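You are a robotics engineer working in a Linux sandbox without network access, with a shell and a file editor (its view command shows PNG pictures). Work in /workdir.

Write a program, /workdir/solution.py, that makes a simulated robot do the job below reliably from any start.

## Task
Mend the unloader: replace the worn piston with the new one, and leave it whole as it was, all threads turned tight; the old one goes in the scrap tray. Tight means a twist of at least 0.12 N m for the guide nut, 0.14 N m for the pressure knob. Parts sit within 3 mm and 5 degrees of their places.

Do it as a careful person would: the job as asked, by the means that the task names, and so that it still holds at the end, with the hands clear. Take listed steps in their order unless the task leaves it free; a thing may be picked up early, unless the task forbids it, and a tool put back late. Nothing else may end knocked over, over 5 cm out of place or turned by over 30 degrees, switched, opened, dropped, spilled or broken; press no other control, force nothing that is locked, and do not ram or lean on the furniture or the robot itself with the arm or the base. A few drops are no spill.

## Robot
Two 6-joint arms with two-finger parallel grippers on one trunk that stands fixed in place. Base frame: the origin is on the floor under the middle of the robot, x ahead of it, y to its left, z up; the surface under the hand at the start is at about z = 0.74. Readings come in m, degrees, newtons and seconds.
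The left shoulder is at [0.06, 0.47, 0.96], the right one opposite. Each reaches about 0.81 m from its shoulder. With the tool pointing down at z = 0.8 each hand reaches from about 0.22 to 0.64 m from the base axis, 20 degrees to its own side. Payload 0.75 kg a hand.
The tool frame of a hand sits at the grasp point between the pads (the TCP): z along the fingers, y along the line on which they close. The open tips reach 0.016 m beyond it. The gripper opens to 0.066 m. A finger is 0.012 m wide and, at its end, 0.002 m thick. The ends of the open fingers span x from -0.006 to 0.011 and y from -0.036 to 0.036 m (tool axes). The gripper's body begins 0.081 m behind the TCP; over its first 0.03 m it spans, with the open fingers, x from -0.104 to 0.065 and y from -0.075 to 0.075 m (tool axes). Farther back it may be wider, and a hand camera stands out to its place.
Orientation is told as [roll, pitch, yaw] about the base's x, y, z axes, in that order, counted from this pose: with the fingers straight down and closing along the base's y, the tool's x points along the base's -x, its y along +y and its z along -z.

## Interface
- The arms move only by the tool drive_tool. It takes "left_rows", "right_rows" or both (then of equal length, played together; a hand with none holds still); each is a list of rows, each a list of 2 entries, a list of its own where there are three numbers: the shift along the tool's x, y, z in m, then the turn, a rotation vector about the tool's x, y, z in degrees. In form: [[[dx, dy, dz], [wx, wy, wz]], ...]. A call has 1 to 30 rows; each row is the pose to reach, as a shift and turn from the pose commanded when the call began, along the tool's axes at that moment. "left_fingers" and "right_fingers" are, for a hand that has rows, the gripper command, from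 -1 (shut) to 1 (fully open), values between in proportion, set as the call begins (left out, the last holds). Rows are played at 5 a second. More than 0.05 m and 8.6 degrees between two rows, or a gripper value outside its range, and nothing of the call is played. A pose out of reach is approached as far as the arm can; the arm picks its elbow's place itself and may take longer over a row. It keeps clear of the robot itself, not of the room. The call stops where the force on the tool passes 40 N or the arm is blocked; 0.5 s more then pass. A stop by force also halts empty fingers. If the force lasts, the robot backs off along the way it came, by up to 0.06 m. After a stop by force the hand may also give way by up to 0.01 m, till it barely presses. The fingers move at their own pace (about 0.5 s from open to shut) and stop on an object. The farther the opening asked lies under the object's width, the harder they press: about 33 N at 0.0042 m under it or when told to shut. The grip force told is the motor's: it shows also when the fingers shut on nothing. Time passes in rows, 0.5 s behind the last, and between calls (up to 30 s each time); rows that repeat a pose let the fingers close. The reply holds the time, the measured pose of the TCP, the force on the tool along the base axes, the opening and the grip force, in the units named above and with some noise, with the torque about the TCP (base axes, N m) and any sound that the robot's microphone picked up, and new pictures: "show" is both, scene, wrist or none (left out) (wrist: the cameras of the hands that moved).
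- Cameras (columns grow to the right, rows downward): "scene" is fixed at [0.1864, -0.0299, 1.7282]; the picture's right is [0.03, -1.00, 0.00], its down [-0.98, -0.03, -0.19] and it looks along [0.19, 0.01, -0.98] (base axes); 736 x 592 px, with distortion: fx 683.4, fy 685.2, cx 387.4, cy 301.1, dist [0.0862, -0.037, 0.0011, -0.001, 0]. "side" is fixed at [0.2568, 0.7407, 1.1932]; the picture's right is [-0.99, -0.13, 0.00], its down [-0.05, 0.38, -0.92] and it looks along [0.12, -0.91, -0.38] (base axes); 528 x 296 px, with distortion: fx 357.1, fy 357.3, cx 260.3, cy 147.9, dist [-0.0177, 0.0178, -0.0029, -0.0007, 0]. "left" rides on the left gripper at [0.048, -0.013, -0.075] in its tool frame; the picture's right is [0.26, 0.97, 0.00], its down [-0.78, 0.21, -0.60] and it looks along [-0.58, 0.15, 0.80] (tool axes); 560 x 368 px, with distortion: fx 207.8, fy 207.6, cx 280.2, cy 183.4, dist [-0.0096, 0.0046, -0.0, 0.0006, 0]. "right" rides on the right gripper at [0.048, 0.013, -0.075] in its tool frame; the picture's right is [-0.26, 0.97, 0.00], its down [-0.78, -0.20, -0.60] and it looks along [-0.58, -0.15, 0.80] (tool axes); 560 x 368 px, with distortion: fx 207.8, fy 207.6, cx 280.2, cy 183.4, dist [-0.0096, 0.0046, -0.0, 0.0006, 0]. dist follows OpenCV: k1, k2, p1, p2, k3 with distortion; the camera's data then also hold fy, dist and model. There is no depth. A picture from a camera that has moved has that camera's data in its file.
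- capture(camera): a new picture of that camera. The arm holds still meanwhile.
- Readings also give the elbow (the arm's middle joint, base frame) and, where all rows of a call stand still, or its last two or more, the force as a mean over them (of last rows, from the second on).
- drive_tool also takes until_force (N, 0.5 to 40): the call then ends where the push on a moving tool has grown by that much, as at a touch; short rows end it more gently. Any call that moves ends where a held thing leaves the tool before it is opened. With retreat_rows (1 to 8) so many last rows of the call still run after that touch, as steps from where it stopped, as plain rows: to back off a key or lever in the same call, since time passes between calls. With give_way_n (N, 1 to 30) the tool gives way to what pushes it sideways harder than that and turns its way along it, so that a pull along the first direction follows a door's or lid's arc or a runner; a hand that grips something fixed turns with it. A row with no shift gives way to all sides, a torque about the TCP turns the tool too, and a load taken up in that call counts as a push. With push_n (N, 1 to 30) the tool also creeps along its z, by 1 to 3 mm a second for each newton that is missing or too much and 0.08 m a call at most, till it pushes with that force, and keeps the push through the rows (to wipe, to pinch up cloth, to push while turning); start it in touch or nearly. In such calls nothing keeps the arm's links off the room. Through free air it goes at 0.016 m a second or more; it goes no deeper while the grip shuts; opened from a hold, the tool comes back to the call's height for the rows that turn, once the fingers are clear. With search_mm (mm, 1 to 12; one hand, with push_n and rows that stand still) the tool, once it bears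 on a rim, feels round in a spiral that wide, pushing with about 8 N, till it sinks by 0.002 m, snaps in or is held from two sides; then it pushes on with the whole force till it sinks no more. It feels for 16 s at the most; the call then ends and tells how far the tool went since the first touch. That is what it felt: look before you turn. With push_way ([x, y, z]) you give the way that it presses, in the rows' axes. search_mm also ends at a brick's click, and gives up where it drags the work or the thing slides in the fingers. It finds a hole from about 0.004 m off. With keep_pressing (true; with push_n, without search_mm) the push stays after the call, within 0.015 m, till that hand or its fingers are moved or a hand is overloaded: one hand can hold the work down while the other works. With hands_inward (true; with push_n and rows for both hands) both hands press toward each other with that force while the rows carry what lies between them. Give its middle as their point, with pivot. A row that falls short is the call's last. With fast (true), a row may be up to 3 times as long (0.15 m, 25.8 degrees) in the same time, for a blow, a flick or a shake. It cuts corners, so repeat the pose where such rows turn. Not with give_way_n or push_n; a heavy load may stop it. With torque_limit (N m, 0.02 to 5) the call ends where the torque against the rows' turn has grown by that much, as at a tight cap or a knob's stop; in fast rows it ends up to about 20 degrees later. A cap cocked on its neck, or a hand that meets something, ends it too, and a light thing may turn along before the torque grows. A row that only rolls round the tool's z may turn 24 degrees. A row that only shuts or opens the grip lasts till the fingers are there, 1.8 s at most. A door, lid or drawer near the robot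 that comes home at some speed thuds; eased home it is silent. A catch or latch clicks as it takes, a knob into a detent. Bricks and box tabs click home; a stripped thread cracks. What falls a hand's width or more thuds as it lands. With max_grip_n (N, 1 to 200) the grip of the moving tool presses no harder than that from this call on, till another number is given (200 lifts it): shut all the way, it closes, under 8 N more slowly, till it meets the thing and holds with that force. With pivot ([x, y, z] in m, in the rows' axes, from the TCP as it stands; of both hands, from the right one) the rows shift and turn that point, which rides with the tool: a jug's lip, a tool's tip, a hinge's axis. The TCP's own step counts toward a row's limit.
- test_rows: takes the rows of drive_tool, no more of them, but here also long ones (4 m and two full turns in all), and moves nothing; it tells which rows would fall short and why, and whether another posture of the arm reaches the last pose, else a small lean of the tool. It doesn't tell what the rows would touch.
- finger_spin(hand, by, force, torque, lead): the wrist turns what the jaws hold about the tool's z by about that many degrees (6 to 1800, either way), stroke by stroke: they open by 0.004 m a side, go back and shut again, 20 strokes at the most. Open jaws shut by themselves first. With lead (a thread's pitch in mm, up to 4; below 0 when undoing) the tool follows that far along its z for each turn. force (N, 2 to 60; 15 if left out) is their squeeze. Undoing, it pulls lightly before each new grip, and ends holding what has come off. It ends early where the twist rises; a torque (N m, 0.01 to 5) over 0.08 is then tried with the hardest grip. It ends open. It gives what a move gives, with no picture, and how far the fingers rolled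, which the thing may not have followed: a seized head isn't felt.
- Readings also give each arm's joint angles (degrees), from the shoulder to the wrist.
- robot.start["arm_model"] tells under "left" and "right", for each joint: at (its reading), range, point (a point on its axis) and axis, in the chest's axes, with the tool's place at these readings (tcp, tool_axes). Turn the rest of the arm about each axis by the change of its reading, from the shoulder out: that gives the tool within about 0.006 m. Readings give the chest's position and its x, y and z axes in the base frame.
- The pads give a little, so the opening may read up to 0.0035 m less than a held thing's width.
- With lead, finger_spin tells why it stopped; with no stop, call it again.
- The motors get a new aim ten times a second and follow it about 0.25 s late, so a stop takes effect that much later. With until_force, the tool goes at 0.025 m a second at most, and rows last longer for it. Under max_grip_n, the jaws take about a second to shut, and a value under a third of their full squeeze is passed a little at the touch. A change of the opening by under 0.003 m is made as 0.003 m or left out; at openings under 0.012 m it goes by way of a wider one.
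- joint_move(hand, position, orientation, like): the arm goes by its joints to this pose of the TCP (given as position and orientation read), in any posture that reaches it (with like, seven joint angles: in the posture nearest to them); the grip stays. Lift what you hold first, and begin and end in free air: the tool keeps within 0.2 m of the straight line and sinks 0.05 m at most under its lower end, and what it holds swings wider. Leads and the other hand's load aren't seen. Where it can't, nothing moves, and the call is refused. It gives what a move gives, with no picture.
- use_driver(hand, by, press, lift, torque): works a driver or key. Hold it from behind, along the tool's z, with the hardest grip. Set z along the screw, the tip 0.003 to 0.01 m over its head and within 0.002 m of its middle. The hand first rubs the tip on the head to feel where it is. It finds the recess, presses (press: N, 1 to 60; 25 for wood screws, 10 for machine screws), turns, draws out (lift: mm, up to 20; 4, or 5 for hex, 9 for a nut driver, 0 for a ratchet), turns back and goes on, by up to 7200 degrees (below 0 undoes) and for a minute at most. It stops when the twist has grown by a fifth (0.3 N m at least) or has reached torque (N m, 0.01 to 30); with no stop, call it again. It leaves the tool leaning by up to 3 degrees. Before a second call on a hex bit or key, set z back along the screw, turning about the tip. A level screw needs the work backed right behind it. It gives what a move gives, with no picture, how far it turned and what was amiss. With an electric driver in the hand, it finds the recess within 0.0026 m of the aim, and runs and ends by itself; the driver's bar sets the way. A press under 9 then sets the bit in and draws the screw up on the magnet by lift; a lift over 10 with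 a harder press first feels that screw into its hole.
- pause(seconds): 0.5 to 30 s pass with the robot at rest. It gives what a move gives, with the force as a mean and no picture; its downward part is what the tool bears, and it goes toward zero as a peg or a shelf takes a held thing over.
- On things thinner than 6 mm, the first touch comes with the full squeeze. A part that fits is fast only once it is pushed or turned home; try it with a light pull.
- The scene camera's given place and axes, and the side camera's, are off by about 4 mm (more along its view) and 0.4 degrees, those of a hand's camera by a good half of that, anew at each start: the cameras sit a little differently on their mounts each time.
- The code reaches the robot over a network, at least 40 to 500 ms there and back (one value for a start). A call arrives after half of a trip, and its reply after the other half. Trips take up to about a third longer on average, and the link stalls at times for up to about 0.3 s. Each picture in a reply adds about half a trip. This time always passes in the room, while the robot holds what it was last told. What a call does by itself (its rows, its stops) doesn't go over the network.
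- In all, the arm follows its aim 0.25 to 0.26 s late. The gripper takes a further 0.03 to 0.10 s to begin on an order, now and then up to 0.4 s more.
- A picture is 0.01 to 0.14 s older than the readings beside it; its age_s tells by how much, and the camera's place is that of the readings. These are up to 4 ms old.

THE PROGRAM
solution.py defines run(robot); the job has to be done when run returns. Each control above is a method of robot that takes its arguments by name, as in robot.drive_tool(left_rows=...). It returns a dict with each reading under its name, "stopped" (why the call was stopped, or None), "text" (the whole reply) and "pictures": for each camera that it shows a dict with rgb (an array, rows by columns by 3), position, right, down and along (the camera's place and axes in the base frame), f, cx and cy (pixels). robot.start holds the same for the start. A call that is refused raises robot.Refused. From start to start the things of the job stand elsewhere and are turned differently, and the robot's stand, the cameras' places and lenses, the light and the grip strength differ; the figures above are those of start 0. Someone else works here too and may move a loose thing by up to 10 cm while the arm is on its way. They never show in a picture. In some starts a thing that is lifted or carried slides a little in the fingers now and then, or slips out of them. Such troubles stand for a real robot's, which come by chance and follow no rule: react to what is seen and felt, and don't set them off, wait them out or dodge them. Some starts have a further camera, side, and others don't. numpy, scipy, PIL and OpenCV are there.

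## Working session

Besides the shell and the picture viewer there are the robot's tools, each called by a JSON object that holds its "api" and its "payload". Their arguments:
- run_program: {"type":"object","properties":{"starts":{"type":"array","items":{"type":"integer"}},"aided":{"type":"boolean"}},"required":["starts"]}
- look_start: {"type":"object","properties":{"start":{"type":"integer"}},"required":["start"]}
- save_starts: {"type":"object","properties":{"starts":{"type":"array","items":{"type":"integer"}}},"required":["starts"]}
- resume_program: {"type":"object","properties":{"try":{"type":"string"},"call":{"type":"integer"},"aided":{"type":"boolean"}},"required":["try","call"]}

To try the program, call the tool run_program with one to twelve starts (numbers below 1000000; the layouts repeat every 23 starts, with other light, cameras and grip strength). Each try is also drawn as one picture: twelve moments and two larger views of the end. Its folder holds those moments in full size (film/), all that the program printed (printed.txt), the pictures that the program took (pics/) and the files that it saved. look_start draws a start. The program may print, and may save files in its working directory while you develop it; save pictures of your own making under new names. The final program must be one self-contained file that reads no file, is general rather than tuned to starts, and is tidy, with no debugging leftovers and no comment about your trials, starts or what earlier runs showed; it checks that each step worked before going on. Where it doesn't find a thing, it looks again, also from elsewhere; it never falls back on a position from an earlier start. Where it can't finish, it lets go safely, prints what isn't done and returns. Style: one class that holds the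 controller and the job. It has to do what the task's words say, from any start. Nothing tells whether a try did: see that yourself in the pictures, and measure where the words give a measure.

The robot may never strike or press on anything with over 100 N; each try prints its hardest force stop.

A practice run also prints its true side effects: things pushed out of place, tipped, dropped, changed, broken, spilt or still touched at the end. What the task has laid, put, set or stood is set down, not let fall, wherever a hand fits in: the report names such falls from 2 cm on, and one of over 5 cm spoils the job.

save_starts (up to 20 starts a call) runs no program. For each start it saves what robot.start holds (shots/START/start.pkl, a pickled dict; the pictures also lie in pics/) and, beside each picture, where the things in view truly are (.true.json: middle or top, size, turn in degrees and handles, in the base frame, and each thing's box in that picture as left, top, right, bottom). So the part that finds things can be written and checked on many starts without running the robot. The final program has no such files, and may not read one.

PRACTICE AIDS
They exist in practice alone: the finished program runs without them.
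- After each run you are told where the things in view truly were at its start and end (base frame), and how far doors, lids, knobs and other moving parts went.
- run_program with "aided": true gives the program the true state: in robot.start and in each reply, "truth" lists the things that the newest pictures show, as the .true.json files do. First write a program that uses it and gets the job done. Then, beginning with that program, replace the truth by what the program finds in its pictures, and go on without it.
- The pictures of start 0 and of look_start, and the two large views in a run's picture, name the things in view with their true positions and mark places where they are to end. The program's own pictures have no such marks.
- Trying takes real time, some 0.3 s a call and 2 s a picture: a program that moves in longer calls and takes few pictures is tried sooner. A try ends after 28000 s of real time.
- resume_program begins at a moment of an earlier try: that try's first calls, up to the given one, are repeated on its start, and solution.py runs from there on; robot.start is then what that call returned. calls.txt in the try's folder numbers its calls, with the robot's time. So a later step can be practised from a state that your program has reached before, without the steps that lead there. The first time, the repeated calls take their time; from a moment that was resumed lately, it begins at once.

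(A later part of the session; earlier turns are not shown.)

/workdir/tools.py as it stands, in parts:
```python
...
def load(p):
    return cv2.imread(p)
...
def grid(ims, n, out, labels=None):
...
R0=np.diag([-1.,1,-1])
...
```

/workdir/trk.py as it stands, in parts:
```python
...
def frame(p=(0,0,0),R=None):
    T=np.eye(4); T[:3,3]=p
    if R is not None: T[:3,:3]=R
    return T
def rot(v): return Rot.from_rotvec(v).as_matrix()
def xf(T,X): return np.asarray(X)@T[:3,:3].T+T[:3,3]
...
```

{"api": "run_program", "payload": {"starts": [0,1,17,16], "aided": true}}

```text
start 0: the program ran to its end; ended at 153 s after 109 calls; force stops 0; side effects: none; picture: runs/004_start0/film.png
truly, at the start (base frame, m): new piston middle [0.332, -0.15, 0.772], turned -164.0 degrees; pressure knob middle [0.44, -0.07, 0.825], turned -90.0 degrees; scrap tray top [0.385, 0.146, 0.744], turned -81.0 degrees; scrap tray middle [0.385, 0.146, 0.753], turned -81.0 degrees; piston collar middle [0.38, -0.235, 0.747], turned -90.0 degrees; brush strip middle [0.41, -0.412, 0.758], turned 0.0 degrees; brush strip middle [0.41, -0.462, 0.758], turned 0.0 degrees; brush strip middle [0.41, -0.512, 0.758], turned 0.0 degrees; leaflet middle [0.699, -0.127, 0.873], turned -98.0 degrees; brush strip middle [0.41, -0.562, 0.758], turned 0.0 degrees
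truly, at the end (base frame, m): new piston middle [0.332, -0.15, 0.772], turned -164.0 degrees; pressure knob middle [0.44, -0.07, 0.825], turned -90.0 degrees; scrap tray top [0.385, 0.146, 0.744], turned -81.0 degrees; piston collar middle [0.38, -0.235, 0.747], turned -90.0 degrees; brush strip middle [0.41, -0.412, 0.758], turned 0.0 degrees; brush strip middle [0.41, -0.462, 0.758], turned 0.0 degrees; scrap tray middle [0.385, 0.146, 0.753], turned -81.0 degrees; leaflet middle [0.699, -0.127, 0.873], turned -98.0 degrees; brush strip middle [0.41, -0.512, 0.758], turned 0.0 degrees; brush strip middle [0.41, -0.562, 0.758], turned 0.0 degrees
7.9
right [ 0.43  -0.102  0.9  ] -> [0.4314, -0.0995, 0.9027] [0.1, -0.2, 100.0] [10.5, 10.0, -0.1] None 90.2
right [ 0.448 -0.139  0.89 ] -> [0.448, -0.1402, 0.8907] [0.9, -12.1, 100.0] [10.1, 7.2, -1.6] None 92.7
right [ 0.449 -0.094  0.885] -> [0.4474, -0.0921, 0.8947] [2.5, 7.0, 100.2] [-10.1, -10.2, -1.7] None 95.2
right [ 0.435 -0.07   0.89 ] -> [0.4367, -0.0722, 0.8783] [-4.3, 1.3, 49.9] [12.3, 12.8, -1.6] None 98.8
right [ 0.406 -0.096  0.9  ] -> [0.4027, -0.0941, 0.8993] [2.9, 0.0, 50.3] [10.1, 10.6, -1.4] None 101.5
right [ 0.389 -0.126  0.89 ] -> [0.3901, -0.1237, 0.8912] [1.3, -11.9, 49.6] [6.0, 6.8, -2.2] None 103.8
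right [ 0.427 -0.087  0.885] -> [0.4278, -0.0902, 0.8939] [-3.7, 6.8, 50.0] [-8.3, -8.8, -0.5] None 106.3
right [ 0.437 -0.08   0.89 ] -> [0.4351, -0.0793, 0.8782] [-1.4, 1.0, 0.5] [10.8, 12.9, -1.5] None 109.9
right [ 0.396 -0.086  0.9  ] -> [0.3987, -0.086, 0.9011] [-0.9, -0.2, -0.4] [9.7, 10.3, -0.1] None 112.4
right [ 0.375 -0.07   0.89 ] -> [0.3733, -0.069, 0.8927] [-4.1, -11.9, 0.1] [6.9, 11.7, -0.9] None 114.7
right [ 0.417 -0.061  0.885] -> [0.4181, -0.0611, 0.8928] [-5.3, 7.0, -0.2] [-9.5, -11.3, -1.6] None 117.2
right [ 0.446 -0.067  0.89 ] -> [0.4429, -0.0665, 0.8769] [-4.4, 0.7, -29.9] [13.9, 14.0, -0.5] None 120.2
right [ 0.404 -0.039  0.9  ] -> [0.4062, -0.0399, 0.9011] [-1.9, -0.3, -30.3] [12.4, 16.7, 1.6] None 122.7
right [ 0.377 -0.031  0.89 ] -> [0.3743, -0.0282, 0.8905] [2.3, -11.8, -29.5] [7.5, 13.3, -0.7] None 125.0
right [ 0.423 -0.063  0.885] -> [0.4262, -0.0658, 0.8967] [1.1, 7.5, -30.5] [-9.8, -10.0, -1.3] None 127.5
right [ 0.44 -0.1   0.9 ] -> [0.4375, -0.0978, 0.8864] [-0.7, 1.4, 0.1] [10.4, 11.5, -1.0] None 130.4
right [ 0.36 -0.07  0.9 ] -> [0.3614, -0.0731, 0.9025] [-0.2, -0.4, 0.2] [7.6, 10.8, -0.6] None 132.1
right [ 0.36 -0.07  0.82] -> [0.3625, -0.0659, 0.8344] [1.3, -1.2, 0.1] [2.1, 0.2, 2.9] None 135.0
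right [ 0.32 -0.07  0.8 ] -> [0.3165, -0.0727, 0.7872] [-1.4, -18.8, 0.2] [4.1, 9.4, -3.7] None 137.5
right [ 0.28 -0.07  0.8 ] -> [0.2808, -0.0692, 0.7999] [0.6, -35.2, -0.7] [1.3, 7.8, -4.4] None 140.0
right [ 0.28 -0.07  0.9 ] -> [0.2779, -0.072, 0.8984] [-0.4, 0.1, 0.4] [-0.8, -1.1, -3.2] None 143.1
right [ 0.34 -0.17  0.9 ] -> [0.3415, -0.1661, 0.9014] [0.5, -0.2, 44.8] [6.0, 7.3, 0.0] None 146.4
right [ 0.34 -0.17  0.86] -> [0.3403, -0.1697, 0.8713] [0.2, -1.4, 45.1] [0.8, 1.5, 3.2] None 148.9
right [ 0.34 -0.17  0.95] -> [0.339, -0.172, 0.9339] [-0.1, 1.7, 45.0] [0.7, 0.5, -4.6] None 151.6

start 1: the program ran to its end; ended at 153 s after 109 calls; force stops 0; side effects: none; picture: runs/004_start1/film.png
truly, at the start (base frame, m): new piston middle [0.401, 0.036, 0.772], turned 138.0 degrees; pressure knob middle [0.44, 0.13, 0.825], turned -90.0 degrees; scrap tray top [0.414, 0.326, 0.744], turned -60.0 degrees; piston collar middle [0.38, -0.035, 0.747], turned -90.0 degrees; brush strip middle [0.41, -0.212, 0.758], turned 0.0 degrees; scrap tray middle [0.414, 0.326, 0.753], turned -60.0 degrees; brush strip middle [0.41, -0.262, 0.758], turned 0.0 degrees; leaflet middle [0.648, 0.09, 0.873], turned -89.0 degrees; brush strip middle [0.41, -0.312, 0.758], turned 0.0 degrees; brush strip middle [0.41, -0.362, 0.758], turned 0.0 degrees
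truly, at the end (base frame, m): new piston middle [0.401, 0.036, 0.772], turned 138.0 degrees; pressure knob middle [0.44, 0.13, 0.825], turned -90.0 degrees; scrap tray top [0.414, 0.326, 0.744], turned -60.0 degrees; scrap tray middle [0.414, 0.326, 0.753], turned -60.0 degrees; brush strip middle [0.41, -0.362, 0.758], turned 0.0 degrees; brush strip middle [0.41, -0.312, 0.758], turned 0.0 degrees; brush strip middle [0.41, -0.262, 0.758], turned 0.0 degrees; brush strip middle [0.41, -0.212, 0.758], turned 0.0 degrees; piston collar middle [0.38, -0.035, 0.747], turned -90.0 degrees; leaflet middle [0.648, 0.09, 0.873], turned -89.0 degrees
.1, -9.2, -2.8] None 84.8
left [0.439 0.13  0.89 ] -> [0.4404, 0.131, 0.8995] [1.3, -0.3, -100.3] [-7.1, 5.6, -2.0] None 88.3
left [0.443 0.174 0.9  ] -> [0.4422, 0.1734, 0.8916] [-0.1, 0.4, -99.4] [9.8, -6.8, -1.5] None 90.8
left [0.463 0.2   0.89 ] -> [0.4643, 0.2017, 0.8897] [0.8, -11.9, -100.0] [8.9, -5.8, -2.7] None 93.1
left [0.447 0.151 0.885] -> [0.4443, 0.1489, 0.8942] [1.4, 7.0, -99.9] [-6.9, 6.9, -1.0] None 95.6
left [0.441 0.122 0.89 ] -> [0.4418, 0.1245, 0.8896] [1.1, 0.9, -50.2] [-6.3, 6.8, 0.2] None 99.1
left [0.418 0.165 0.9  ] -> [0.4182, 0.1631, 0.8912] [-1.7, 0.7, -50.1] [8.3, -7.6, -1.4] None 101.5
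left [0.393 0.183 0.89 ] -> [0.3949, 0.1825, 0.8918] [-4.4, -11.9, -50.0] [7.2, -5.0, -1.8] None 103.9
left [0.433 0.14  0.885] -> [0.432, 0.1412, 0.8935] [-3.5, 6.5, -49.7] [-6.6, 5.8, -0.2] None 106.4
left [0.432 0.124 0.89 ] -> [0.4316, 0.1243, 0.8787] [-1.0, 1.2, -0.2] [10.2, -8.7, -2.0] None 109.9
left [0.397 0.132 0.9  ] -> [0.3977, 0.1312, 0.9009] [-0.3, -0.2, 0.2] [8.1, -7.6, -1.4] None 112.4
left [0.368 0.128 0.89 ] -> [0.3675, 0.1277, 0.8915] [-0.9, -11.7, 0.0] [5.1, -7.3, -1.3] None 114.7
left [0.411 0.133 0.885] -> [0.4101, 0.1353, 0.8922] [-1.6, 6.9, 0.0] [-6.7, 6.0, 0.6] None 117.2
left [0.436 0.135 0.89 ] -> [0.4359, 0.1353, 0.8905] [1.9, 0.3, 29.7] [-7.3, 6.8, 0.3] None 120.0
left [0.401 0.115 0.9  ] -> [0.4021, 0.1131, 0.8886] [3.9, 0.2, 30.0] [7.5, -8.3, -1.8] None 122.5
left [0.38  0.092 0.89 ] -> [0.3776, 0.0913, 0.8904] [1.5, -11.9, 29.8] [6.6, -10.1, -1.1] None 124.8
left [0.426 0.124 0.885] -> [0.4272, 0.1263, 0.894] [-0.8, 7.5, 30.3] [-7.3, 6.6, -0.6] None 127.4
left [0.44 0.16 0.9 ] -> [0.4382, 0.1579, 0.8904] [0.7, 1.2, -0.1] [9.3, -8.3, -0.6] None 130.3
left [0.36 0.13 0.9 ] -> [0.3612, 0.1317, 0.9005] [0.1, 0.1, -0.2] [7.3, -8.6, -0.6] None 131.9
left [0.36 0.13 0.82] -> [0.3634, 0.128, 0.8326] [-1.2, -1.3, -0.2] [0.7, -1.0, 2.3] None 134.8
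left [0.32 0.13 0.8 ] -> [0.3175, 0.1314, 0.7893] [1.2, -19.0, 0.2] [3.9, -7.4, -4.3] None 137.2
left [0.28 0.13 0.8 ] -> [0.2806, 0.1287, 0.8007] [-0.5, -35.2, 0.3] [1.4, -6.0, -5.8] None 139.7
left [0.28 0.13 0.9 ] -> [0.2779, 0.1329, 0.8962] [0.5, -0.1, -0.1] [-0.4, -0.9, -3.4] None 142.8
left [0.34 0.23 0.9 ] -> [0.341, 0.2273, 0.9014] [-0.7, -0.2, -45.0] [4.8, -4.9, -0.2] None 146.2
left [0.34 0.23 0.86] -> [0.3415, 0.2292, 0.8687] [0.0, -1.4, -45.0] [1.4, -0.5, 3.6] None 148.7
left [0.34 0.23 0.95] -> [0.3385, 0.2313, 0.9391] [0.0, 1.5, -44.9] [0.4, -0.9, -4.3] None 151.5

start 17: the program ran to its end; ended at 144 s after 109 calls; force stops 0; side effects: none; picture: runs/004_start17/film.png
truly, at the start (base frame, m): new piston middle [0.429, -0.144, 0.772], turned 11.0 degrees; pressure knob middle [0.44, -0.07, 0.825], turned -90.0 degrees; scrap tray top [0.391, 0.135, 0.744], turned -87.0 degrees; scrap tray middle [0.391, 0.135, 0.753], turned -87.0 degrees; piston collar middle [0.38, -0.235, 0.747], turned -90.0 degrees; brush strip middle [0.41, -0.412, 0.758], turned 0.0 degrees; brush strip middle [0.41, -0.462, 0.758], turned 0.0 degrees; brush strip middle [0.41, -0.512, 0.758], turned 0.0 degrees; brush strip middle [0.41, -0.562, 0.758], turned 0.0 degrees
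truly, at the end (base frame, m): new piston middle [0.429, -0.144, 0.772], turned 11.0 degrees; pressure knob middle [0.44, -0.07, 0.825], turned -90.0 degrees; scrap tray top [0.391, 0.135, 0.744], turned -87.0 degrees; piston collar middle [0.38, -0.235, 0.747], turned -90.0 degrees; brush strip middle [0.41, -0.412, 0.758], turned 0.0 degrees; brush strip middle [0.41, -0.462, 0.758], turned 0.0 degrees; scrap tray middle [0.391, 0.135, 0.753], turned -87.0 degrees; brush strip middle [0.41, -0.512, 0.758], turned 0.0 degrees; leaflet middle [0.749, -0.132, 0.873], turned -81.0 degrees; brush strip middle [0.41, -0.562, 0.758], turned 0.0 degrees
, -3.8] None 83.2
right [ 0.43  -0.102  0.9  ] -> [0.4297, -0.1001, 0.9023] [0.7, -0.1, 99.5] [10.8, 10.4, -0.5] None 85.3
right [ 0.448 -0.139  0.89 ] -> [0.4487, -0.1393, 0.8903] [0.6, -12.2, 100.3] [9.2, 7.4, -1.9] None 87.6
right [ 0.449 -0.094  0.885] -> [0.4487, -0.0924, 0.8961] [2.4, 6.9, 100.1] [-8.9, -8.8, -2.5] None 90.0
right [ 0.435 -0.07   0.89 ] -> [0.4357, -0.0733, 0.8756] [-4.3, 1.6, 49.9] [10.5, 13.0, -1.7] None 93.3
right [ 0.406 -0.096  0.9  ] -> [0.4055, -0.0941, 0.9023] [2.7, -0.1, 50.0] [9.0, 10.9, -0.8] None 95.6
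right [ 0.389 -0.126  0.89 ] -> [0.3896, -0.1243, 0.8927] [1.4, -12.3, 49.8] [5.6, 6.0, -1.2] None 97.8
right [ 0.427 -0.087  0.885] -> [0.4273, -0.0885, 0.8943] [-3.6, 6.7, 50.1] [-7.7, -8.1, -1.3] None 100.1
right [ 0.437 -0.08   0.89 ] -> [0.435, -0.0791, 0.8765] [-1.9, 0.8, 0.3] [12.2, 12.6, -1.6] None 103.5
right [ 0.396 -0.086  0.9  ] -> [0.3978, -0.0865, 0.901] [-1.1, 0.2, -0.1] [8.9, 10.0, -1.3] None 105.8
right [ 0.375 -0.07   0.89 ] -> [0.3726, -0.0672, 0.8908] [-4.0, -11.9, 0.0] [6.3, 9.5, -0.8] None 108.0
right [ 0.417 -0.061  0.885] -> [0.4203, -0.0629, 0.8965] [-4.6, 6.9, -0.6] [-9.0, -9.9, -1.1] None 110.3
right [ 0.446 -0.067  0.89 ] -> [0.4426, -0.0651, 0.8765] [-4.4, 0.6, -29.1] [2.1, 2.1, -3.9] None 113.3
right [ 0.404 -0.039  0.9  ] -> [0.4065, -0.0396, 0.8978] [-2.4, -0.2, -29.8] [10.0, 11.5, -0.7] None 115.6
right [ 0.377 -0.031  0.89 ] -> [0.374, -0.0295, 0.8909] [2.4, -11.6, -30.4] [7.1, 13.1, -1.5] None 117.7
right [ 0.423 -0.063  0.885] -> [0.4266, -0.0649, 0.8972] [1.4, 7.4, -30.4] [-9.7, -9.4, -1.1] None 120.1
right [ 0.44 -0.1   0.9 ] -> [0.4375, -0.0985, 0.8871] [-0.9, 1.2, -0.2] [9.5, 8.5, -1.0] None 123.0
right [ 0.36 -0.07  0.9 ] -> [0.361, -0.072, 0.9012] [-0.1, -0.1, 0.6] [7.7, 9.9, -1.2] None 124.8
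right [ 0.36 -0.07  0.82] -> [0.364, -0.067, 0.8342] [1.1, -1.1, 0.1] [0.4, 1.4, 3.2] None 127.5
right [ 0.32 -0.07  0.8 ] -> [0.3157, -0.0723, 0.7885] [-1.1, -18.9, -0.1] [4.1, 8.7, -4.0] None 129.9
right [ 0.28 -0.07  0.8 ] -> [0.2809, -0.0681, 0.7997] [0.7, -34.8, -0.3] [2.3, 7.5, -5.9] None 132.2
right [ 0.28 -0.07  0.9 ] -> [0.2787, -0.072, 0.8974] [-0.6, -0.1, 0.0] [0.3, 0.2, -4.0] None 135.2
right [ 0.34 -0.17  0.9 ] -> [0.3405, -0.1682, 0.9017] [0.4, -0.2, 44.6] [5.5, 7.5, -2.1] None 138.4
right [ 0.34 -0.17  0.86] -> [0.3418, -0.1676, 0.8705] [0.3, -1.1, 45.1] [0.6, 0.5, 4.1] None 140.7
right [ 0.34 -0.17  0.95] -> [0.3388, -0.1726, 0.9361] [-0.2, 1.3, 45.1] [0.2, 0.7, -3.8] None 143.3

start 16: the program ran to its end; ended at 149 s after 109 calls; force stops 0; side effects: none; picture: runs/004_start16/film.png
truly, at the start (base frame, m): new piston middle [0.431, 0.056, 0.772], turned -154.0 degrees; pressure knob middle [0.44, 0.13, 0.825], turned -90.0 degrees; scrap tray top [0.359, 0.281, 0.744], turned -68.0 degrees; piston collar middle [0.38, -0.035, 0.747], turned -90.0 degrees; brush strip middle [0.41, -0.212, 0.758], turned 0.0 degrees; brush strip middle [0.41, -0.262, 0.758], turned 0.0 degrees; scrap tray middle [0.359, 0.281, 0.753], turned -68.0 degrees; brush strip middle [0.41, -0.312, 0.758], turned 0.0 degrees; brush strip middle [0.41, -0.362, 0.758], turned 0.0 degrees; leaflet middle [0.7, 0.215, 0.873], turned -91.0 degrees
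truly, at the end (base frame, m): new piston middle [0.431, 0.056, 0.772], turned -154.0 degrees; pressure knob middle [0.44, 0.13, 0.825], turned -90.0 degrees; scrap tray top [0.359, 0.281, 0.744], turned -68.0 degrees; scrap tray middle [0.359, 0.281, 0.753], turned -68.0 degrees; brush strip middle [0.41, -0.362, 0.758], turned 0.0 degrees; brush strip middle [0.41, -0.312, 0.758], turned 0.0 degrees; brush strip middle [0.41, -0.262, 0.758], turned 0.0 degrees; brush strip middle [0.41, -0.212, 0.758], turned 0.0 degrees; piston collar middle [0.38, -0.035, 0.747], turned -90.0 degrees; leaflet middle [0.7, 0.215, 0.873], turned -91.0 degrees
5] [8.9, -8.7, -2.4] None 82.4
left [0.439 0.13  0.89 ] -> [0.4387, 0.1324, 0.8973] [0.8, 0.1, -100.3] [-0.8, 1.1, -0.5] None 85.8
left [0.443 0.174 0.9  ] -> [0.4437, 0.174, 0.8935] [0.2, 0.2, -99.7] [10.0, -7.7, -1.6] None 88.2
left [0.463 0.2   0.89 ] -> [0.4637, 0.2013, 0.8896] [1.1, -12.0, -99.5] [10.7, -5.5, -2.3] None 90.5
left [0.447 0.151 0.885] -> [0.4446, 0.1491, 0.896] [1.3, 7.2, -100.6] [-7.6, 6.6, -0.7] None 92.9
left [0.441 0.122 0.89 ] -> [0.4429, 0.1236, 0.8903] [1.2, 0.4, -49.8] [-5.0, 5.7, 1.0] None 96.3
left [0.418 0.165 0.9  ] -> [0.4181, 0.164, 0.8893] [-1.5, 0.9, -49.8] [9.2, -7.9, -1.5] None 98.7
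left [0.393 0.183 0.89 ] -> [0.3947, 0.1814, 0.8926] [-4.7, -11.9, -50.5] [6.9, -5.0, -1.3] None 100.9
left [0.433 0.14  0.885] -> [0.4327, 0.1432, 0.8942] [-3.3, 6.5, -49.8] [-8.6, 6.7, -0.7] None 103.5
left [0.432 0.124 0.89 ] -> [0.4309, 0.124, 0.8783] [-1.0, 1.1, 0.2] [7.3, -6.3, -2.8] None 106.9
left [0.397 0.132 0.9  ] -> [0.3967, 0.1316, 0.9004] [-0.7, -0.3, -0.1] [7.9, -8.0, -1.7] None 109.3
left [0.368 0.128 0.89 ] -> [0.3684, 0.1277, 0.8903] [-0.3, -11.8, -0.3] [5.9, -7.9, -2.0] None 111.7
left [0.411 0.133 0.885] -> [0.41, 0.1352, 0.8941] [-1.5, 6.9, 0.1] [-6.4, 6.2, 0.0] None 114.1
left [0.436 0.135 0.89 ] -> [0.435, 0.1352, 0.8891] [1.9, 0.4, 29.6] [-6.7, 5.8, 0.2] None 116.9
left [0.401 0.115 0.9  ] -> [0.402, 0.1133, 0.8895] [4.4, 0.5, 30.1] [4.2, -3.4, -2.7] None 119.3
left [0.38  0.092 0.89 ] -> [0.3792, 0.0907, 0.8893] [1.0, -11.9, 30.0] [7.5, -11.6, -2.0] None 121.5
left [0.426 0.124 0.885] -> [0.4285, 0.1271, 0.8972] [-0.7, 7.4, 30.4] [-7.7, 7.2, -0.5] None 123.9
left [0.44 0.16 0.9 ] -> [0.4387, 0.1564, 0.8886] [0.7, 1.4, -0.2] [10.1, -8.2, -1.6] None 126.7
left [0.36 0.13 0.9 ] -> [0.3607, 0.1317, 0.9003] [0.4, -0.4, -0.2] [8.1, -8.6, -1.8] None 128.3
left [0.36 0.13 0.82] -> [0.3633, 0.1277, 0.8336] [-0.9, -1.5, -0.2] [1.3, -1.2, 3.0] None 131.1
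left [0.32 0.13 0.8 ] -> [0.3175, 0.1306, 0.7908] [0.8, -19.1, 0.1] [4.1, -6.4, -4.0] None 133.5
left [0.28 0.13 0.8 ] -> [0.2816, 0.1298, 0.799] [-0.4, -35.1, 0.2] [1.7, -6.0, -5.5] None 135.9
left [0.28 0.13 0.9 ] -> [0.2778, 0.1337, 0.8965] [0.5, -0.1, 0.0] [0.2, 0.1, -3.4] None 139.0
left [0.34 0.23 0.9 ] -> [0.3414, 0.2276, 0.9025] [-0.4, -0.3, -44.9] [6.2, -5.6, -0.8] None 142.2
left [0.34 0.23 0.86] -> [0.3415, 0.2282, 0.8689] [0.0, -1.3, -45.1] [0.4, -0.7, 2.8] None 144.6
left [0.34 0.23 0.95] -> [0.3369, 0.2333, 0.9376] [-0.2, 1.8, -45.1] [1.2, -0.8, -5.4] None 147.4
```

```bash
ls /workdir/runs
```

```text
003_start0
004_start0
004_start1
004_start16
004_start17
```

```bash
cd /workdir; cat > kin.py <<'E'
from tools import *
from trk import frame, rot, xf
J6=[0,1,3,4,5,6]
def tool(r,h): return frame(r[h+'_position'],Rot.from_euler('xyz',r[h+'_orientation'],degrees=True).as_matrix()@R0)
def joints(r,h): return np.radians(np.array(r[h+'_joint angles'])[J6])
class Arm:
    def __init__(s,st,h):
        m=st['arm_model'][h]; c=np.array([0,0,.96])
        s.q0=np.radians(np.array(m['at'])[J6]); s.pt=np.array(m['point'])[J6]+c; s.ax=np.array(m['axis'])[J6]; s.ax/=np.linalg.norm(s.ax,axis=1)[:,None]
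        u,_,v=np.linalg.svd(np.array(m['tool_axes']).T); s.T0=frame(np.array(m['tcp'])+c,u@v)
    def fk(s,q,full=False):
        T=np.eye(4); P=[];A=[]
        for p,a,d in zip(s.pt,s.ax,q-s.q0):
            P.append(xf(T,p)); A.append(T[:3,:3]@a)
            R=rot(a*d); T=T@frame(p-R@p,R)
        T=T@s.T0; P=np.array(P);A=np.array(A)
        J=np.r_[np.cross(A,T[:3,3]-P).T,A.T]
        return (T,J,P,A) if full else (T,J)
    def ik(s,G,q):
        q=q.copy()
        for i in range(30):
            T,J=s.fk(q); e=diff(G,T)
            if np.abs(e).max()<1e-7: break
            q+=np.linalg.solve(J.T@J+1e-6*np.eye(6),J.T@e)
        return q
def diff(G,T): return np.r_[G[:3,3]-T[:3,3],Rot.from_matrix(G[:3,:3]@T[:3,:3].T).as_rotvec()]
E
cat > t2.py <<'E'
from kin import *
import sys
np.set_printoptions(precision=2,suppress=True,linewidth=220,formatter={'float':lambda x:'%6.2f'%x})
for run,h in (('004_start0','right'),):
    log=pickle.load(open(f'runs/{run}/log.pkl','rb')); st=log[0][2]; A=Arm(st,h)
    C=frame(tool(st,h)[:3,3]+[0,0,.004],R0); qp=joints(st,h)
    for name,k,r in log[1:80]:
        if h+'_rows' not in k: continue
        d,w=k[h+'_rows'][-1]; C=C@frame(d,rot(np.radians(w)))
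        q=joints(r,h); T,J=A.fk(q); M=tool(r,h); qm=A.ik(M,q); qc=A.ik(C,q)
        tau=J.T@np.r_[r[h+'_wrist_force'],r[h+'_wrist_torque']]
        print('%.1f'%(np.linalg.norm(diff(M,T)[:3])*1000),'dq',np.degrees(q-qp).round(1),'e',np.degrees(qc-qm),'tau',tau)
        qp=q
E
python3 t2.py
```

```text
0.3 dq [ -6.80 -24.80  36.50   0.20 -12.40  -6.90] e [ -0.10  -0.93   0.74   0.17  -0.87   0.27] tau [  0.18  -0.27  -1.96   0.09  -0.77  -0.01]
0.3 dq [ 30.20  37.10 -30.10  -0.20  -7.20  30.70] e [  0.35  -0.06  -1.13  -0.32   0.24   0.64] tau [  0.03   0.27   2.25   0.08   1.34  -0.01]
0.2 dq [  0.10  14.10   8.00  -0.10 -22.60   0.30] e [  0.41   0.02   0.13  -0.18  -0.55   0.43] tau [  0.02  -1.26  -0.92   0.00  -0.04   0.01]
0.5 dq [  0.10   0.10   0.00   0.00  -0.10   0.10] e [  0.40  -0.02   0.07  -0.18  -0.45   0.42] tau [ -0.24  -1.33  -1.08  -0.02  -0.10   0.02]
0.5 dq [  0.00   0.00   0.10   0.00   0.00   0.00] e [  0.34  -0.06   0.08  -0.12  -0.51   0.33] tau [ -0.16  -1.30  -1.25  -0.08  -0.21  -0.02]
0.6 dq [  0.10   0.10   0.00  -0.20  -0.10   0.30] e [  0.29  -0.16   0.06   0.00  -0.35   0.09] tau [ -0.15  -1.13  -0.64   0.01   0.11   0.04]
0.3 dq [  0.00   0.00   0.00   0.00   0.00   0.00] e [  0.28  -0.18   0.02   0.00  -0.29   0.09] tau [ -0.44  -0.92  -0.55  -0.04   0.11   0.07]
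0.5 dq [  0.10   0.00   0.00  -0.10  -0.10   0.00] e [  0.17  -0.20   0.01   0.18  -0.30   0.06] tau [ -0.07  -0.92  -0.77   0.08  -0.05   0.08]
0.4 dq [  0.00   0.00   0.10   0.00   0.00   0.00] e [  0.17  -0.19  -0.06   0.18  -0.24   0.06] tau [  0.29  -0.82  -0.35   0.16   0.19   0.03]
0.7 dq [  0.00   0.10   0.00   0.10   0.20  -0.10] e [  0.15  -0.24  -0.05   0.00  -0.39   0.15] tau [  0.13  -0.43   0.53  -0.00   0.36  -0.01]
0.2 dq [  0.00   0.00  -0.10   0.00   0.00   0.00] e [  0.14  -0.25  -0.06   0.00  -0.37   0.14] tau [ -0.08  -0.36   0.53  -0.07   0.38   0.01]
0.5 dq [  0.00   0.00   0.10  -0.10   0.00   0.30] e [  0.13  -0.26  -0.06   0.18  -0.40  -0.19] tau [ -0.34  -0.73   0.05  -0.09   0.26   0.01]
0.4 dq [  0.00   0.00   0.00   0.00   0.00   0.00] e [  0.12  -0.27  -0.07   0.18  -0.38  -0.20] tau [  0.09  -0.84  -0.14   0.09   0.21   0.02]
0.3 dq [  0.00   0.00   0.00  -0.10   0.00   0.00] e [  0.14  -0.33  -0.01   0.24  -0.47  -0.11] tau [ -0.15  -0.40   0.18   0.05   0.28   0.07]
0.3 dq [  0.00   0.00   0.00   0.00   0.00   0.00] e [  0.13  -0.33  -0.06   0.24  -0.42  -0.13] tau [ -0.42  -0.16   0.60  -0.06   0.44   0.03]
0.5 dq [  0.00   0.00   0.00  -0.20  -0.20   0.20] e [  0.08  -0.35  -0.05   0.48  -0.32  -0.43] tau [ -0.09  -0.30   0.32   0.06   0.16   0.06]
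0.6 dq [  0.00   0.00   0.00   0.00   0.10   0.00] e [  0.07  -0.34  -0.09   0.48  -0.29  -0.44] tau [ -0.18  -0.18   0.39   0.01   0.20   0.02]
0.7 dq [  0.10 -10.60  -6.00   1.00  18.10  -1.40] e [ -0.17  -1.79  -0.36   0.28   0.14   0.03] tau [ -0.06   2.17   0.98  -0.08  -0.45   0.01]
0.6 dq [-17.90  22.50 -36.00   6.60   5.40 -18.70] e [ -0.24  -0.32  -0.33   0.66  -0.42  -0.51] tau [  0.70   1.40   3.58  -0.01   2.44   0.01]
0.8 dq [  0.00   0.00  -0.20   0.10   0.00   0.00] e [ -0.22  -0.35  -0.24   0.57  -0.44  -0.37] tau [  0.32   1.65   3.66  -0.18   2.36  -0.01]
0.6 dq [  4.50  -0.90   4.10  -6.90   5.20   5.70] e [  0.02  -2.32   0.84  -0.02  -0.49   0.25] tau [  0.45   0.06  -3.17   0.25  -2.93   0.02]
0.5 dq [  0.00  -0.20   0.30  -0.10   0.00   0.00] e [  0.06  -2.18   0.63   0.04  -0.49   0.27] tau [  0.06   0.05  -3.16   0.11  -2.89   0.04]
0.4 dq [  6.50  -8.00  14.50 -10.40 -14.50  11.00] e [  0.11  -2.08   0.56  -0.53  -0.69   0.42] tau [  0.35   0.32  -3.01  -0.04  -2.33   0.02]
0.7 dq [  0.00  -0.10   0.20  -0.30  -0.10   0.10] e [  0.10  -1.95   0.36  -0.33  -0.52   0.32] tau [  0.01   0.33  -2.64  -0.13  -2.03   0.03]
0.4 dq [ -9.60  16.70 -31.50  15.30  26.70 -14.50] e [  0.15   0.08  -1.54   0.37   0.50   0.26] tau [  0.35   1.43   3.18  -0.02   2.44   0.04]
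0.4 dq [  0.00   0.10  -0.20   0.20   0.20   0.00] e [  0.17  -0.01  -1.26   0.23   0.32   0.27] tau [ -0.04   1.24   3.26  -0.25   2.59  -0.03]
0.3 dq [ -1.60  -1.80   6.50  -1.80  -9.10 -41.40] e [ -0.17  -2.16   0.31   0.09  -0.36  -0.21] tau [  0.27  -0.48  -3.78   0.24  -3.30   0.01]
0.7 dq [  0.00  -0.10   0.10  -0.10  -0.10   0.00] e [ -0.15  -2.04   0.12   0.09  -0.18  -0.18] tau [ -0.32  -0.38  -3.61   0.06  -3.19   0.03]
0.4 dq [  0.60 -10.00  13.60  -1.10  -4.70   0.40] e [  0.31  -1.95   0.19  -0.27  -0.44   0.36] tau [ -0.35  -0.54  -3.48  -0.02  -2.54  -0.00]
0.3 dq [  0.00  -0.10   0.20   0.00  -0.10   0.10] e [  0.31  -1.90   0.05  -0.27  -0.35   0.36] tau [  0.35  -0.51  -3.58   0.21  -2.63  -0.05]
0.4 dq [  3.20 -11.60  22.20  -6.90 -21.80   6.40] e [  0.23  -1.99   0.93  -0.38  -1.22   0.35] tau [  0.10   0.40  -2.71   0.05  -1.94   0.06]
0.5 dq [  0.00  -0.30   0.60   0.00  -0.70   0.00] e [  0.23  -1.66   0.28  -0.38  -0.38   0.41] tau [  0.38   0.25  -2.72   0.13  -1.84   0.06]
0.8 dq [ -2.20  22.70 -40.90   7.20  36.50  -5.30] e [ -0.24  -0.18  -0.68   0.23   0.23  -0.04] tau [  0.08   1.20   3.25  -0.10   2.50  -0.02]
0.7 dq [  0.00   0.40  -0.70   0.00   0.60   0.00] e [ -0.23  -0.62   0.10   0.20  -0.41  -0.05] tau [ -0.32   1.02   3.30  -0.20   2.66   0.02]
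0.4 dq [ -0.10  -1.80   6.60  -2.60 -10.80 -39.70] e [ -0.25  -2.19   0.38   0.06  -0.41  -0.15] tau [  0.46  -0.49  -3.96   0.24  -3.39  -0.01]
0.5 dq [  0.00   0.00   0.10   0.00  -0.10   0.00] e [ -0.22  -2.16   0.29   0.06  -0.36  -0.12] tau [  0.11  -0.64  -3.93   0.11  -3.26   0.04]
0.3 dq [ -3.10  -5.90   5.70   0.60  -0.30  -3.30] e [ -0.02  -2.23   0.75   0.33  -1.01   0.02] tau [  0.14  -0.14  -3.25  -0.02  -2.73   0.01]
0.7 dq [  0.00   0.00   0.20   0.10   0.00   0.00] e [ -0.03  -2.13   0.51   0.33  -0.87   0.02] tau [ -0.41  -1.13  -3.99  -0.27  -2.87  -0.03]
0.6 dq [ -1.70 -15.00  28.70   5.20 -26.30  -4.20] e [  0.31  -1.80   0.40   0.43  -0.93   0.44] tau [  0.05   0.59  -2.23  -0.01  -1.70  -0.03]
0.5 dq [  0.00  -0.20   0.50   0.10  -0.30   0.00] e [  0.36  -1.64   0.01   0.17  -0.61   0.55] tau [ -0.41   0.14  -3.04  -0.11  -2.00  -0.02]
0.6 dq [  5.10  23.80 -43.30  -8.50  37.60   8.10] e [  0.23   0.13  -1.72  -0.32   0.67   0.27] tau [ -0.06   1.98   3.44   0.09   2.43  -0.03]
0.4 dq [  0.00   0.20  -0.70  -0.20   0.40   0.00] e [  0.22  -0.14  -1.03  -0.04   0.20   0.28] tau [ -0.55   1.76   3.74  -0.04   2.81  -0.03]
0.3 dq [  0.20  -4.30  11.10   2.20 -14.00 -39.90] e [ -0.21  -1.78  -0.26   0.19  -0.20  -0.28] tau [ -0.01  -0.47  -3.61  -0.13  -2.99  -0.03]
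0.6 dq [  0.00   0.00   0.10   0.10  -0.10   0.00] e [ -0.18  -1.71  -0.42   0.09  -0.07  -0.24] tau [  0.43  -0.66  -3.86   0.07  -3.14   0.02]
0.6 dq [ -5.00   1.20  -8.90   1.10   9.00  -5.40] e [ -0.07  -0.58  -0.21   0.31  -0.27  -0.13] tau [ -0.03   1.26   3.38  -0.10   2.69  -0.00]
0.9 dq [ -0.10   0.10  -0.20   0.00   0.10   0.00] e [ -0.10  -0.64  -0.10   0.40  -0.34  -0.18] tau [ -0.15   1.48   3.51  -0.14   2.64  -0.02]
0.3 dq [ -7.60  -0.20   6.40  12.00  -4.20  -9.90] e [  0.27  -1.11  -0.06   0.63  -0.41   0.15] tau [  0.04  -0.73  -2.62   0.15  -2.04  -0.02]
0.3 dq [  0.00   0.00   0.00   0.40   0.00  -0.10] e [  0.27  -1.12  -0.08   0.23  -0.36   0.23] tau [ -0.39  -0.55  -1.77  -0.03  -1.32  -0.02]
0.2 dq [ 12.90   7.70 -15.90 -18.30  12.90  15.20] e [ -0.20   0.57  -2.27  -0.42   0.91   0.07] tau [ -0.32   2.24   4.00   0.14   3.18  -0.03]
0.5 dq [  0.00   0.10  -0.10  -0.20   0.10   0.00] e [ -0.17   0.48  -2.11  -0.23   0.78   0.10] tau [ -0.27   2.03   3.76   0.11   3.00  -0.03]
0.4 dq [ -0.70  -1.00   3.90   5.40  -7.10 -30.40] e [ -0.05  -1.87  -0.06   0.01  -0.41   0.11] tau [  0.48   1.10  -0.51   0.23  -1.23   0.01]
0.7 dq [  0.00  -0.10   0.00   0.00   0.00   0.00] e [ -0.04  -1.88   0.03   0.01  -0.48   0.12] tau [ -0.10   0.51  -1.38   0.00  -1.81  -0.01]
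0.7 dq [ -3.50   0.40  -6.10   0.50   2.30  -3.80] e [ -0.01  -0.90  -0.75   0.17  -0.07   0.25] tau [  0.52   2.14   2.76   0.07   1.88  -0.01]
0.5 dq [  0.00   0.00  -0.10   0.10   0.10   0.00] e [ -0.01  -0.85  -0.74   0.14  -0.03   0.25] tau [  0.10   2.22   2.79  -0.05   1.85   0.01]
0.8 dq [ -5.30  12.40 -23.40   8.00  14.70  -3.30] e [ -1.52 -11.28  23.82   2.18 -10.26  -3.51] tau [  0.43  -0.38   0.37   0.07   1.02   0.04]
0.4 dq [  0.10   0.50  -0.20   0.00   0.50   0.00] e [ -1.52   9.03 -18.12   3.31   9.95   0.80] tau [ -0.53  -0.39   0.22  -0.24   0.78  -0.02]
0.4 dq [  9.10 -19.80  44.10 -15.40 -29.00   8.50] e [ -1.62  -0.55  -3.12   2.81   1.83  -2.17] tau [  0.15   0.41  -1.96   0.02  -1.89   0.02]
0.3 dq [  0.00  -0.10   0.50  -0.10  -0.50   0.00] e [ -1.62  -0.45  -3.55   3.00   2.30  -2.16] tau [  0.50   2.20   0.66   0.33  -0.35   0.00]
0.2 dq [  1.00  -0.20  -4.70   6.60   5.20  49.90] e [ -1.78  -0.72  -2.72   3.22   2.06  -1.84] tau [  0.62   1.84   0.44   0.19  -0.58  -0.02]
0.2 dq [  0.00   0.00   0.00   0.10  -0.10   0.20] e [ -1.77  -0.72  -2.68   3.06   2.14  -2.11] tau [  0.05   0.54  -1.32  -0.09  -1.44  -0.02]
0.5 dq [ -3.00  -6.40   9.60   1.00  -2.20  -3.40] e [ -2.07  -0.54  -2.14   3.31   2.34  -2.62] tau [ -0.19  -0.58  -3.51  -0.10  -2.69   0.02]
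0.7 dq [  0.00  -0.10   0.20   0.00   0.00   0.00] e [ -2.06  -0.49  -2.28   3.26   2.34  -2.60] tau [ -0.41  -0.13  -3.49  -0.21  -2.90  -0.02]
0.2 dq [ -8.80  -5.80  13.40  12.00 -11.80 -13.20] e [ -1.82  -0.15  -1.96   3.12   2.27  -2.26] tau [ -0.48   0.13  -2.98   0.00  -2.27  -0.03]
0.7 dq [  0.00  -0.20   0.50   0.10  -0.50  -0.10] e [ -1.83   0.08  -2.44   2.98   2.79  -2.27] tau [  0.10  -0.33  -3.49   0.31  -2.41  -0.05]
1.0 dq [  9.90  16.60 -31.40 -16.50  25.30  14.50] e [ -1.75   1.84  -4.65   2.31   3.42  -1.85] tau [ -0.13   1.73   3.52   0.15   2.68   0.00]
0.4 dq [  0.00   0.50  -1.10  -0.20   0.80   0.00] e [ -1.78   1.27  -3.56   2.51   2.51  -1.96] tau [ -0.31   1.58   3.51   0.08   2.76  -0.01]
0.5 dq [  2.20  -3.10   8.70   0.10 -10.90  52.90] e [ -1.58  -1.08  -1.68   2.79   1.56  -2.03] tau [ -0.04  -0.36  -3.74  -0.06  -3.35  -0.05]
0.5 dq [  0.20  -0.10   0.20  -0.20  -0.10   0.20] e [ -1.70  -0.98  -1.81   2.89   1.58  -2.17] tau [  0.34  -0.54  -3.70   0.07  -3.18  -0.02]
0.5 dq [ -1.80 -11.10  15.90   7.50  -5.80  -3.60] e [ -2.52  -0.69  -2.24   3.30   2.20  -2.77] tau [ -0.15   0.06  -3.38  -0.08  -2.70   0.00]
0.1 dq [ -0.10  -0.20   0.30   0.10  -0.30   0.00] e [ -2.42  -0.43  -2.54   3.17   2.53  -2.62] tau [ -0.25  -0.40  -3.05  -0.10  -2.20  -0.02]
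0.8 dq [ -0.90 -12.30  23.30  -0.40 -22.80  -1.10] e [ -2.66  -1.23  -1.03   4.00   1.80  -4.29] tau [  0.13   0.53  -2.15   0.16  -1.58   0.05]
0.7 dq [  0.00  -0.10   0.30   0.00  -0.20   0.00] e [ -2.67  -1.12  -1.33   4.00   2.00  -4.29] tau [  0.25   0.27  -2.70   0.21  -1.80   0.05]
0.8 dq [  2.00  23.20 -41.50  -6.70  36.90   3.20] e [ -1.75   1.18  -3.77   2.46   2.82  -2.20] tau [ -0.09   1.06   2.99   0.13   2.38   0.00]
0.4 dq [  0.00   0.20  -0.60  -0.10   0.30  -0.10] e [ -1.79   0.93  -3.15   2.56   2.45  -2.21] tau [ -0.16   1.72   3.66   0.11   2.58  -0.00]
0.3 dq [ -1.20  -0.70   4.20   3.80  -8.40  48.30] e [ -1.94  -0.69  -2.34   2.74   2.09  -1.81] tau [  0.65  -0.32  -3.59   0.10  -3.12  -0.03]
0.5 dq [ -0.10   0.00   0.00   0.10  -0.10   0.00] e [ -1.92  -0.70  -2.29   2.74   2.06  -1.79] tau [  0.08  -0.93  -3.89  -0.09  -3.10  -0.03]
0.5 dq [  2.70  -9.20  12.10  -0.50  -4.00   3.60] e [ -1.93  -1.23  -1.37   2.86   1.70  -2.40] tau [ -0.25  -0.55  -3.55  -0.05  -2.59   0.01]
```

```bash
cd /workdir; python3 -c "
from tools import *
ims=[]
for run in ('004_start0','004_start1','004_start17','004_start16'):
    fs=sorted(glob.glob(f'runs/{run}/pics/*_right.png')+glob.glob(f'runs/{run}/pics/*_left.png'))[2:]
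    ims+=[cv2.imread(fs[i]) for i in ((1,22,53) if run[-1]=='0' else (5,27,52) if run[-2:]=='t1' else (9,36,54) if run[-1]=='7' else (11,19,56))]
grid(ims,3,'v/a.png')
"
```

```text
(no output)
```

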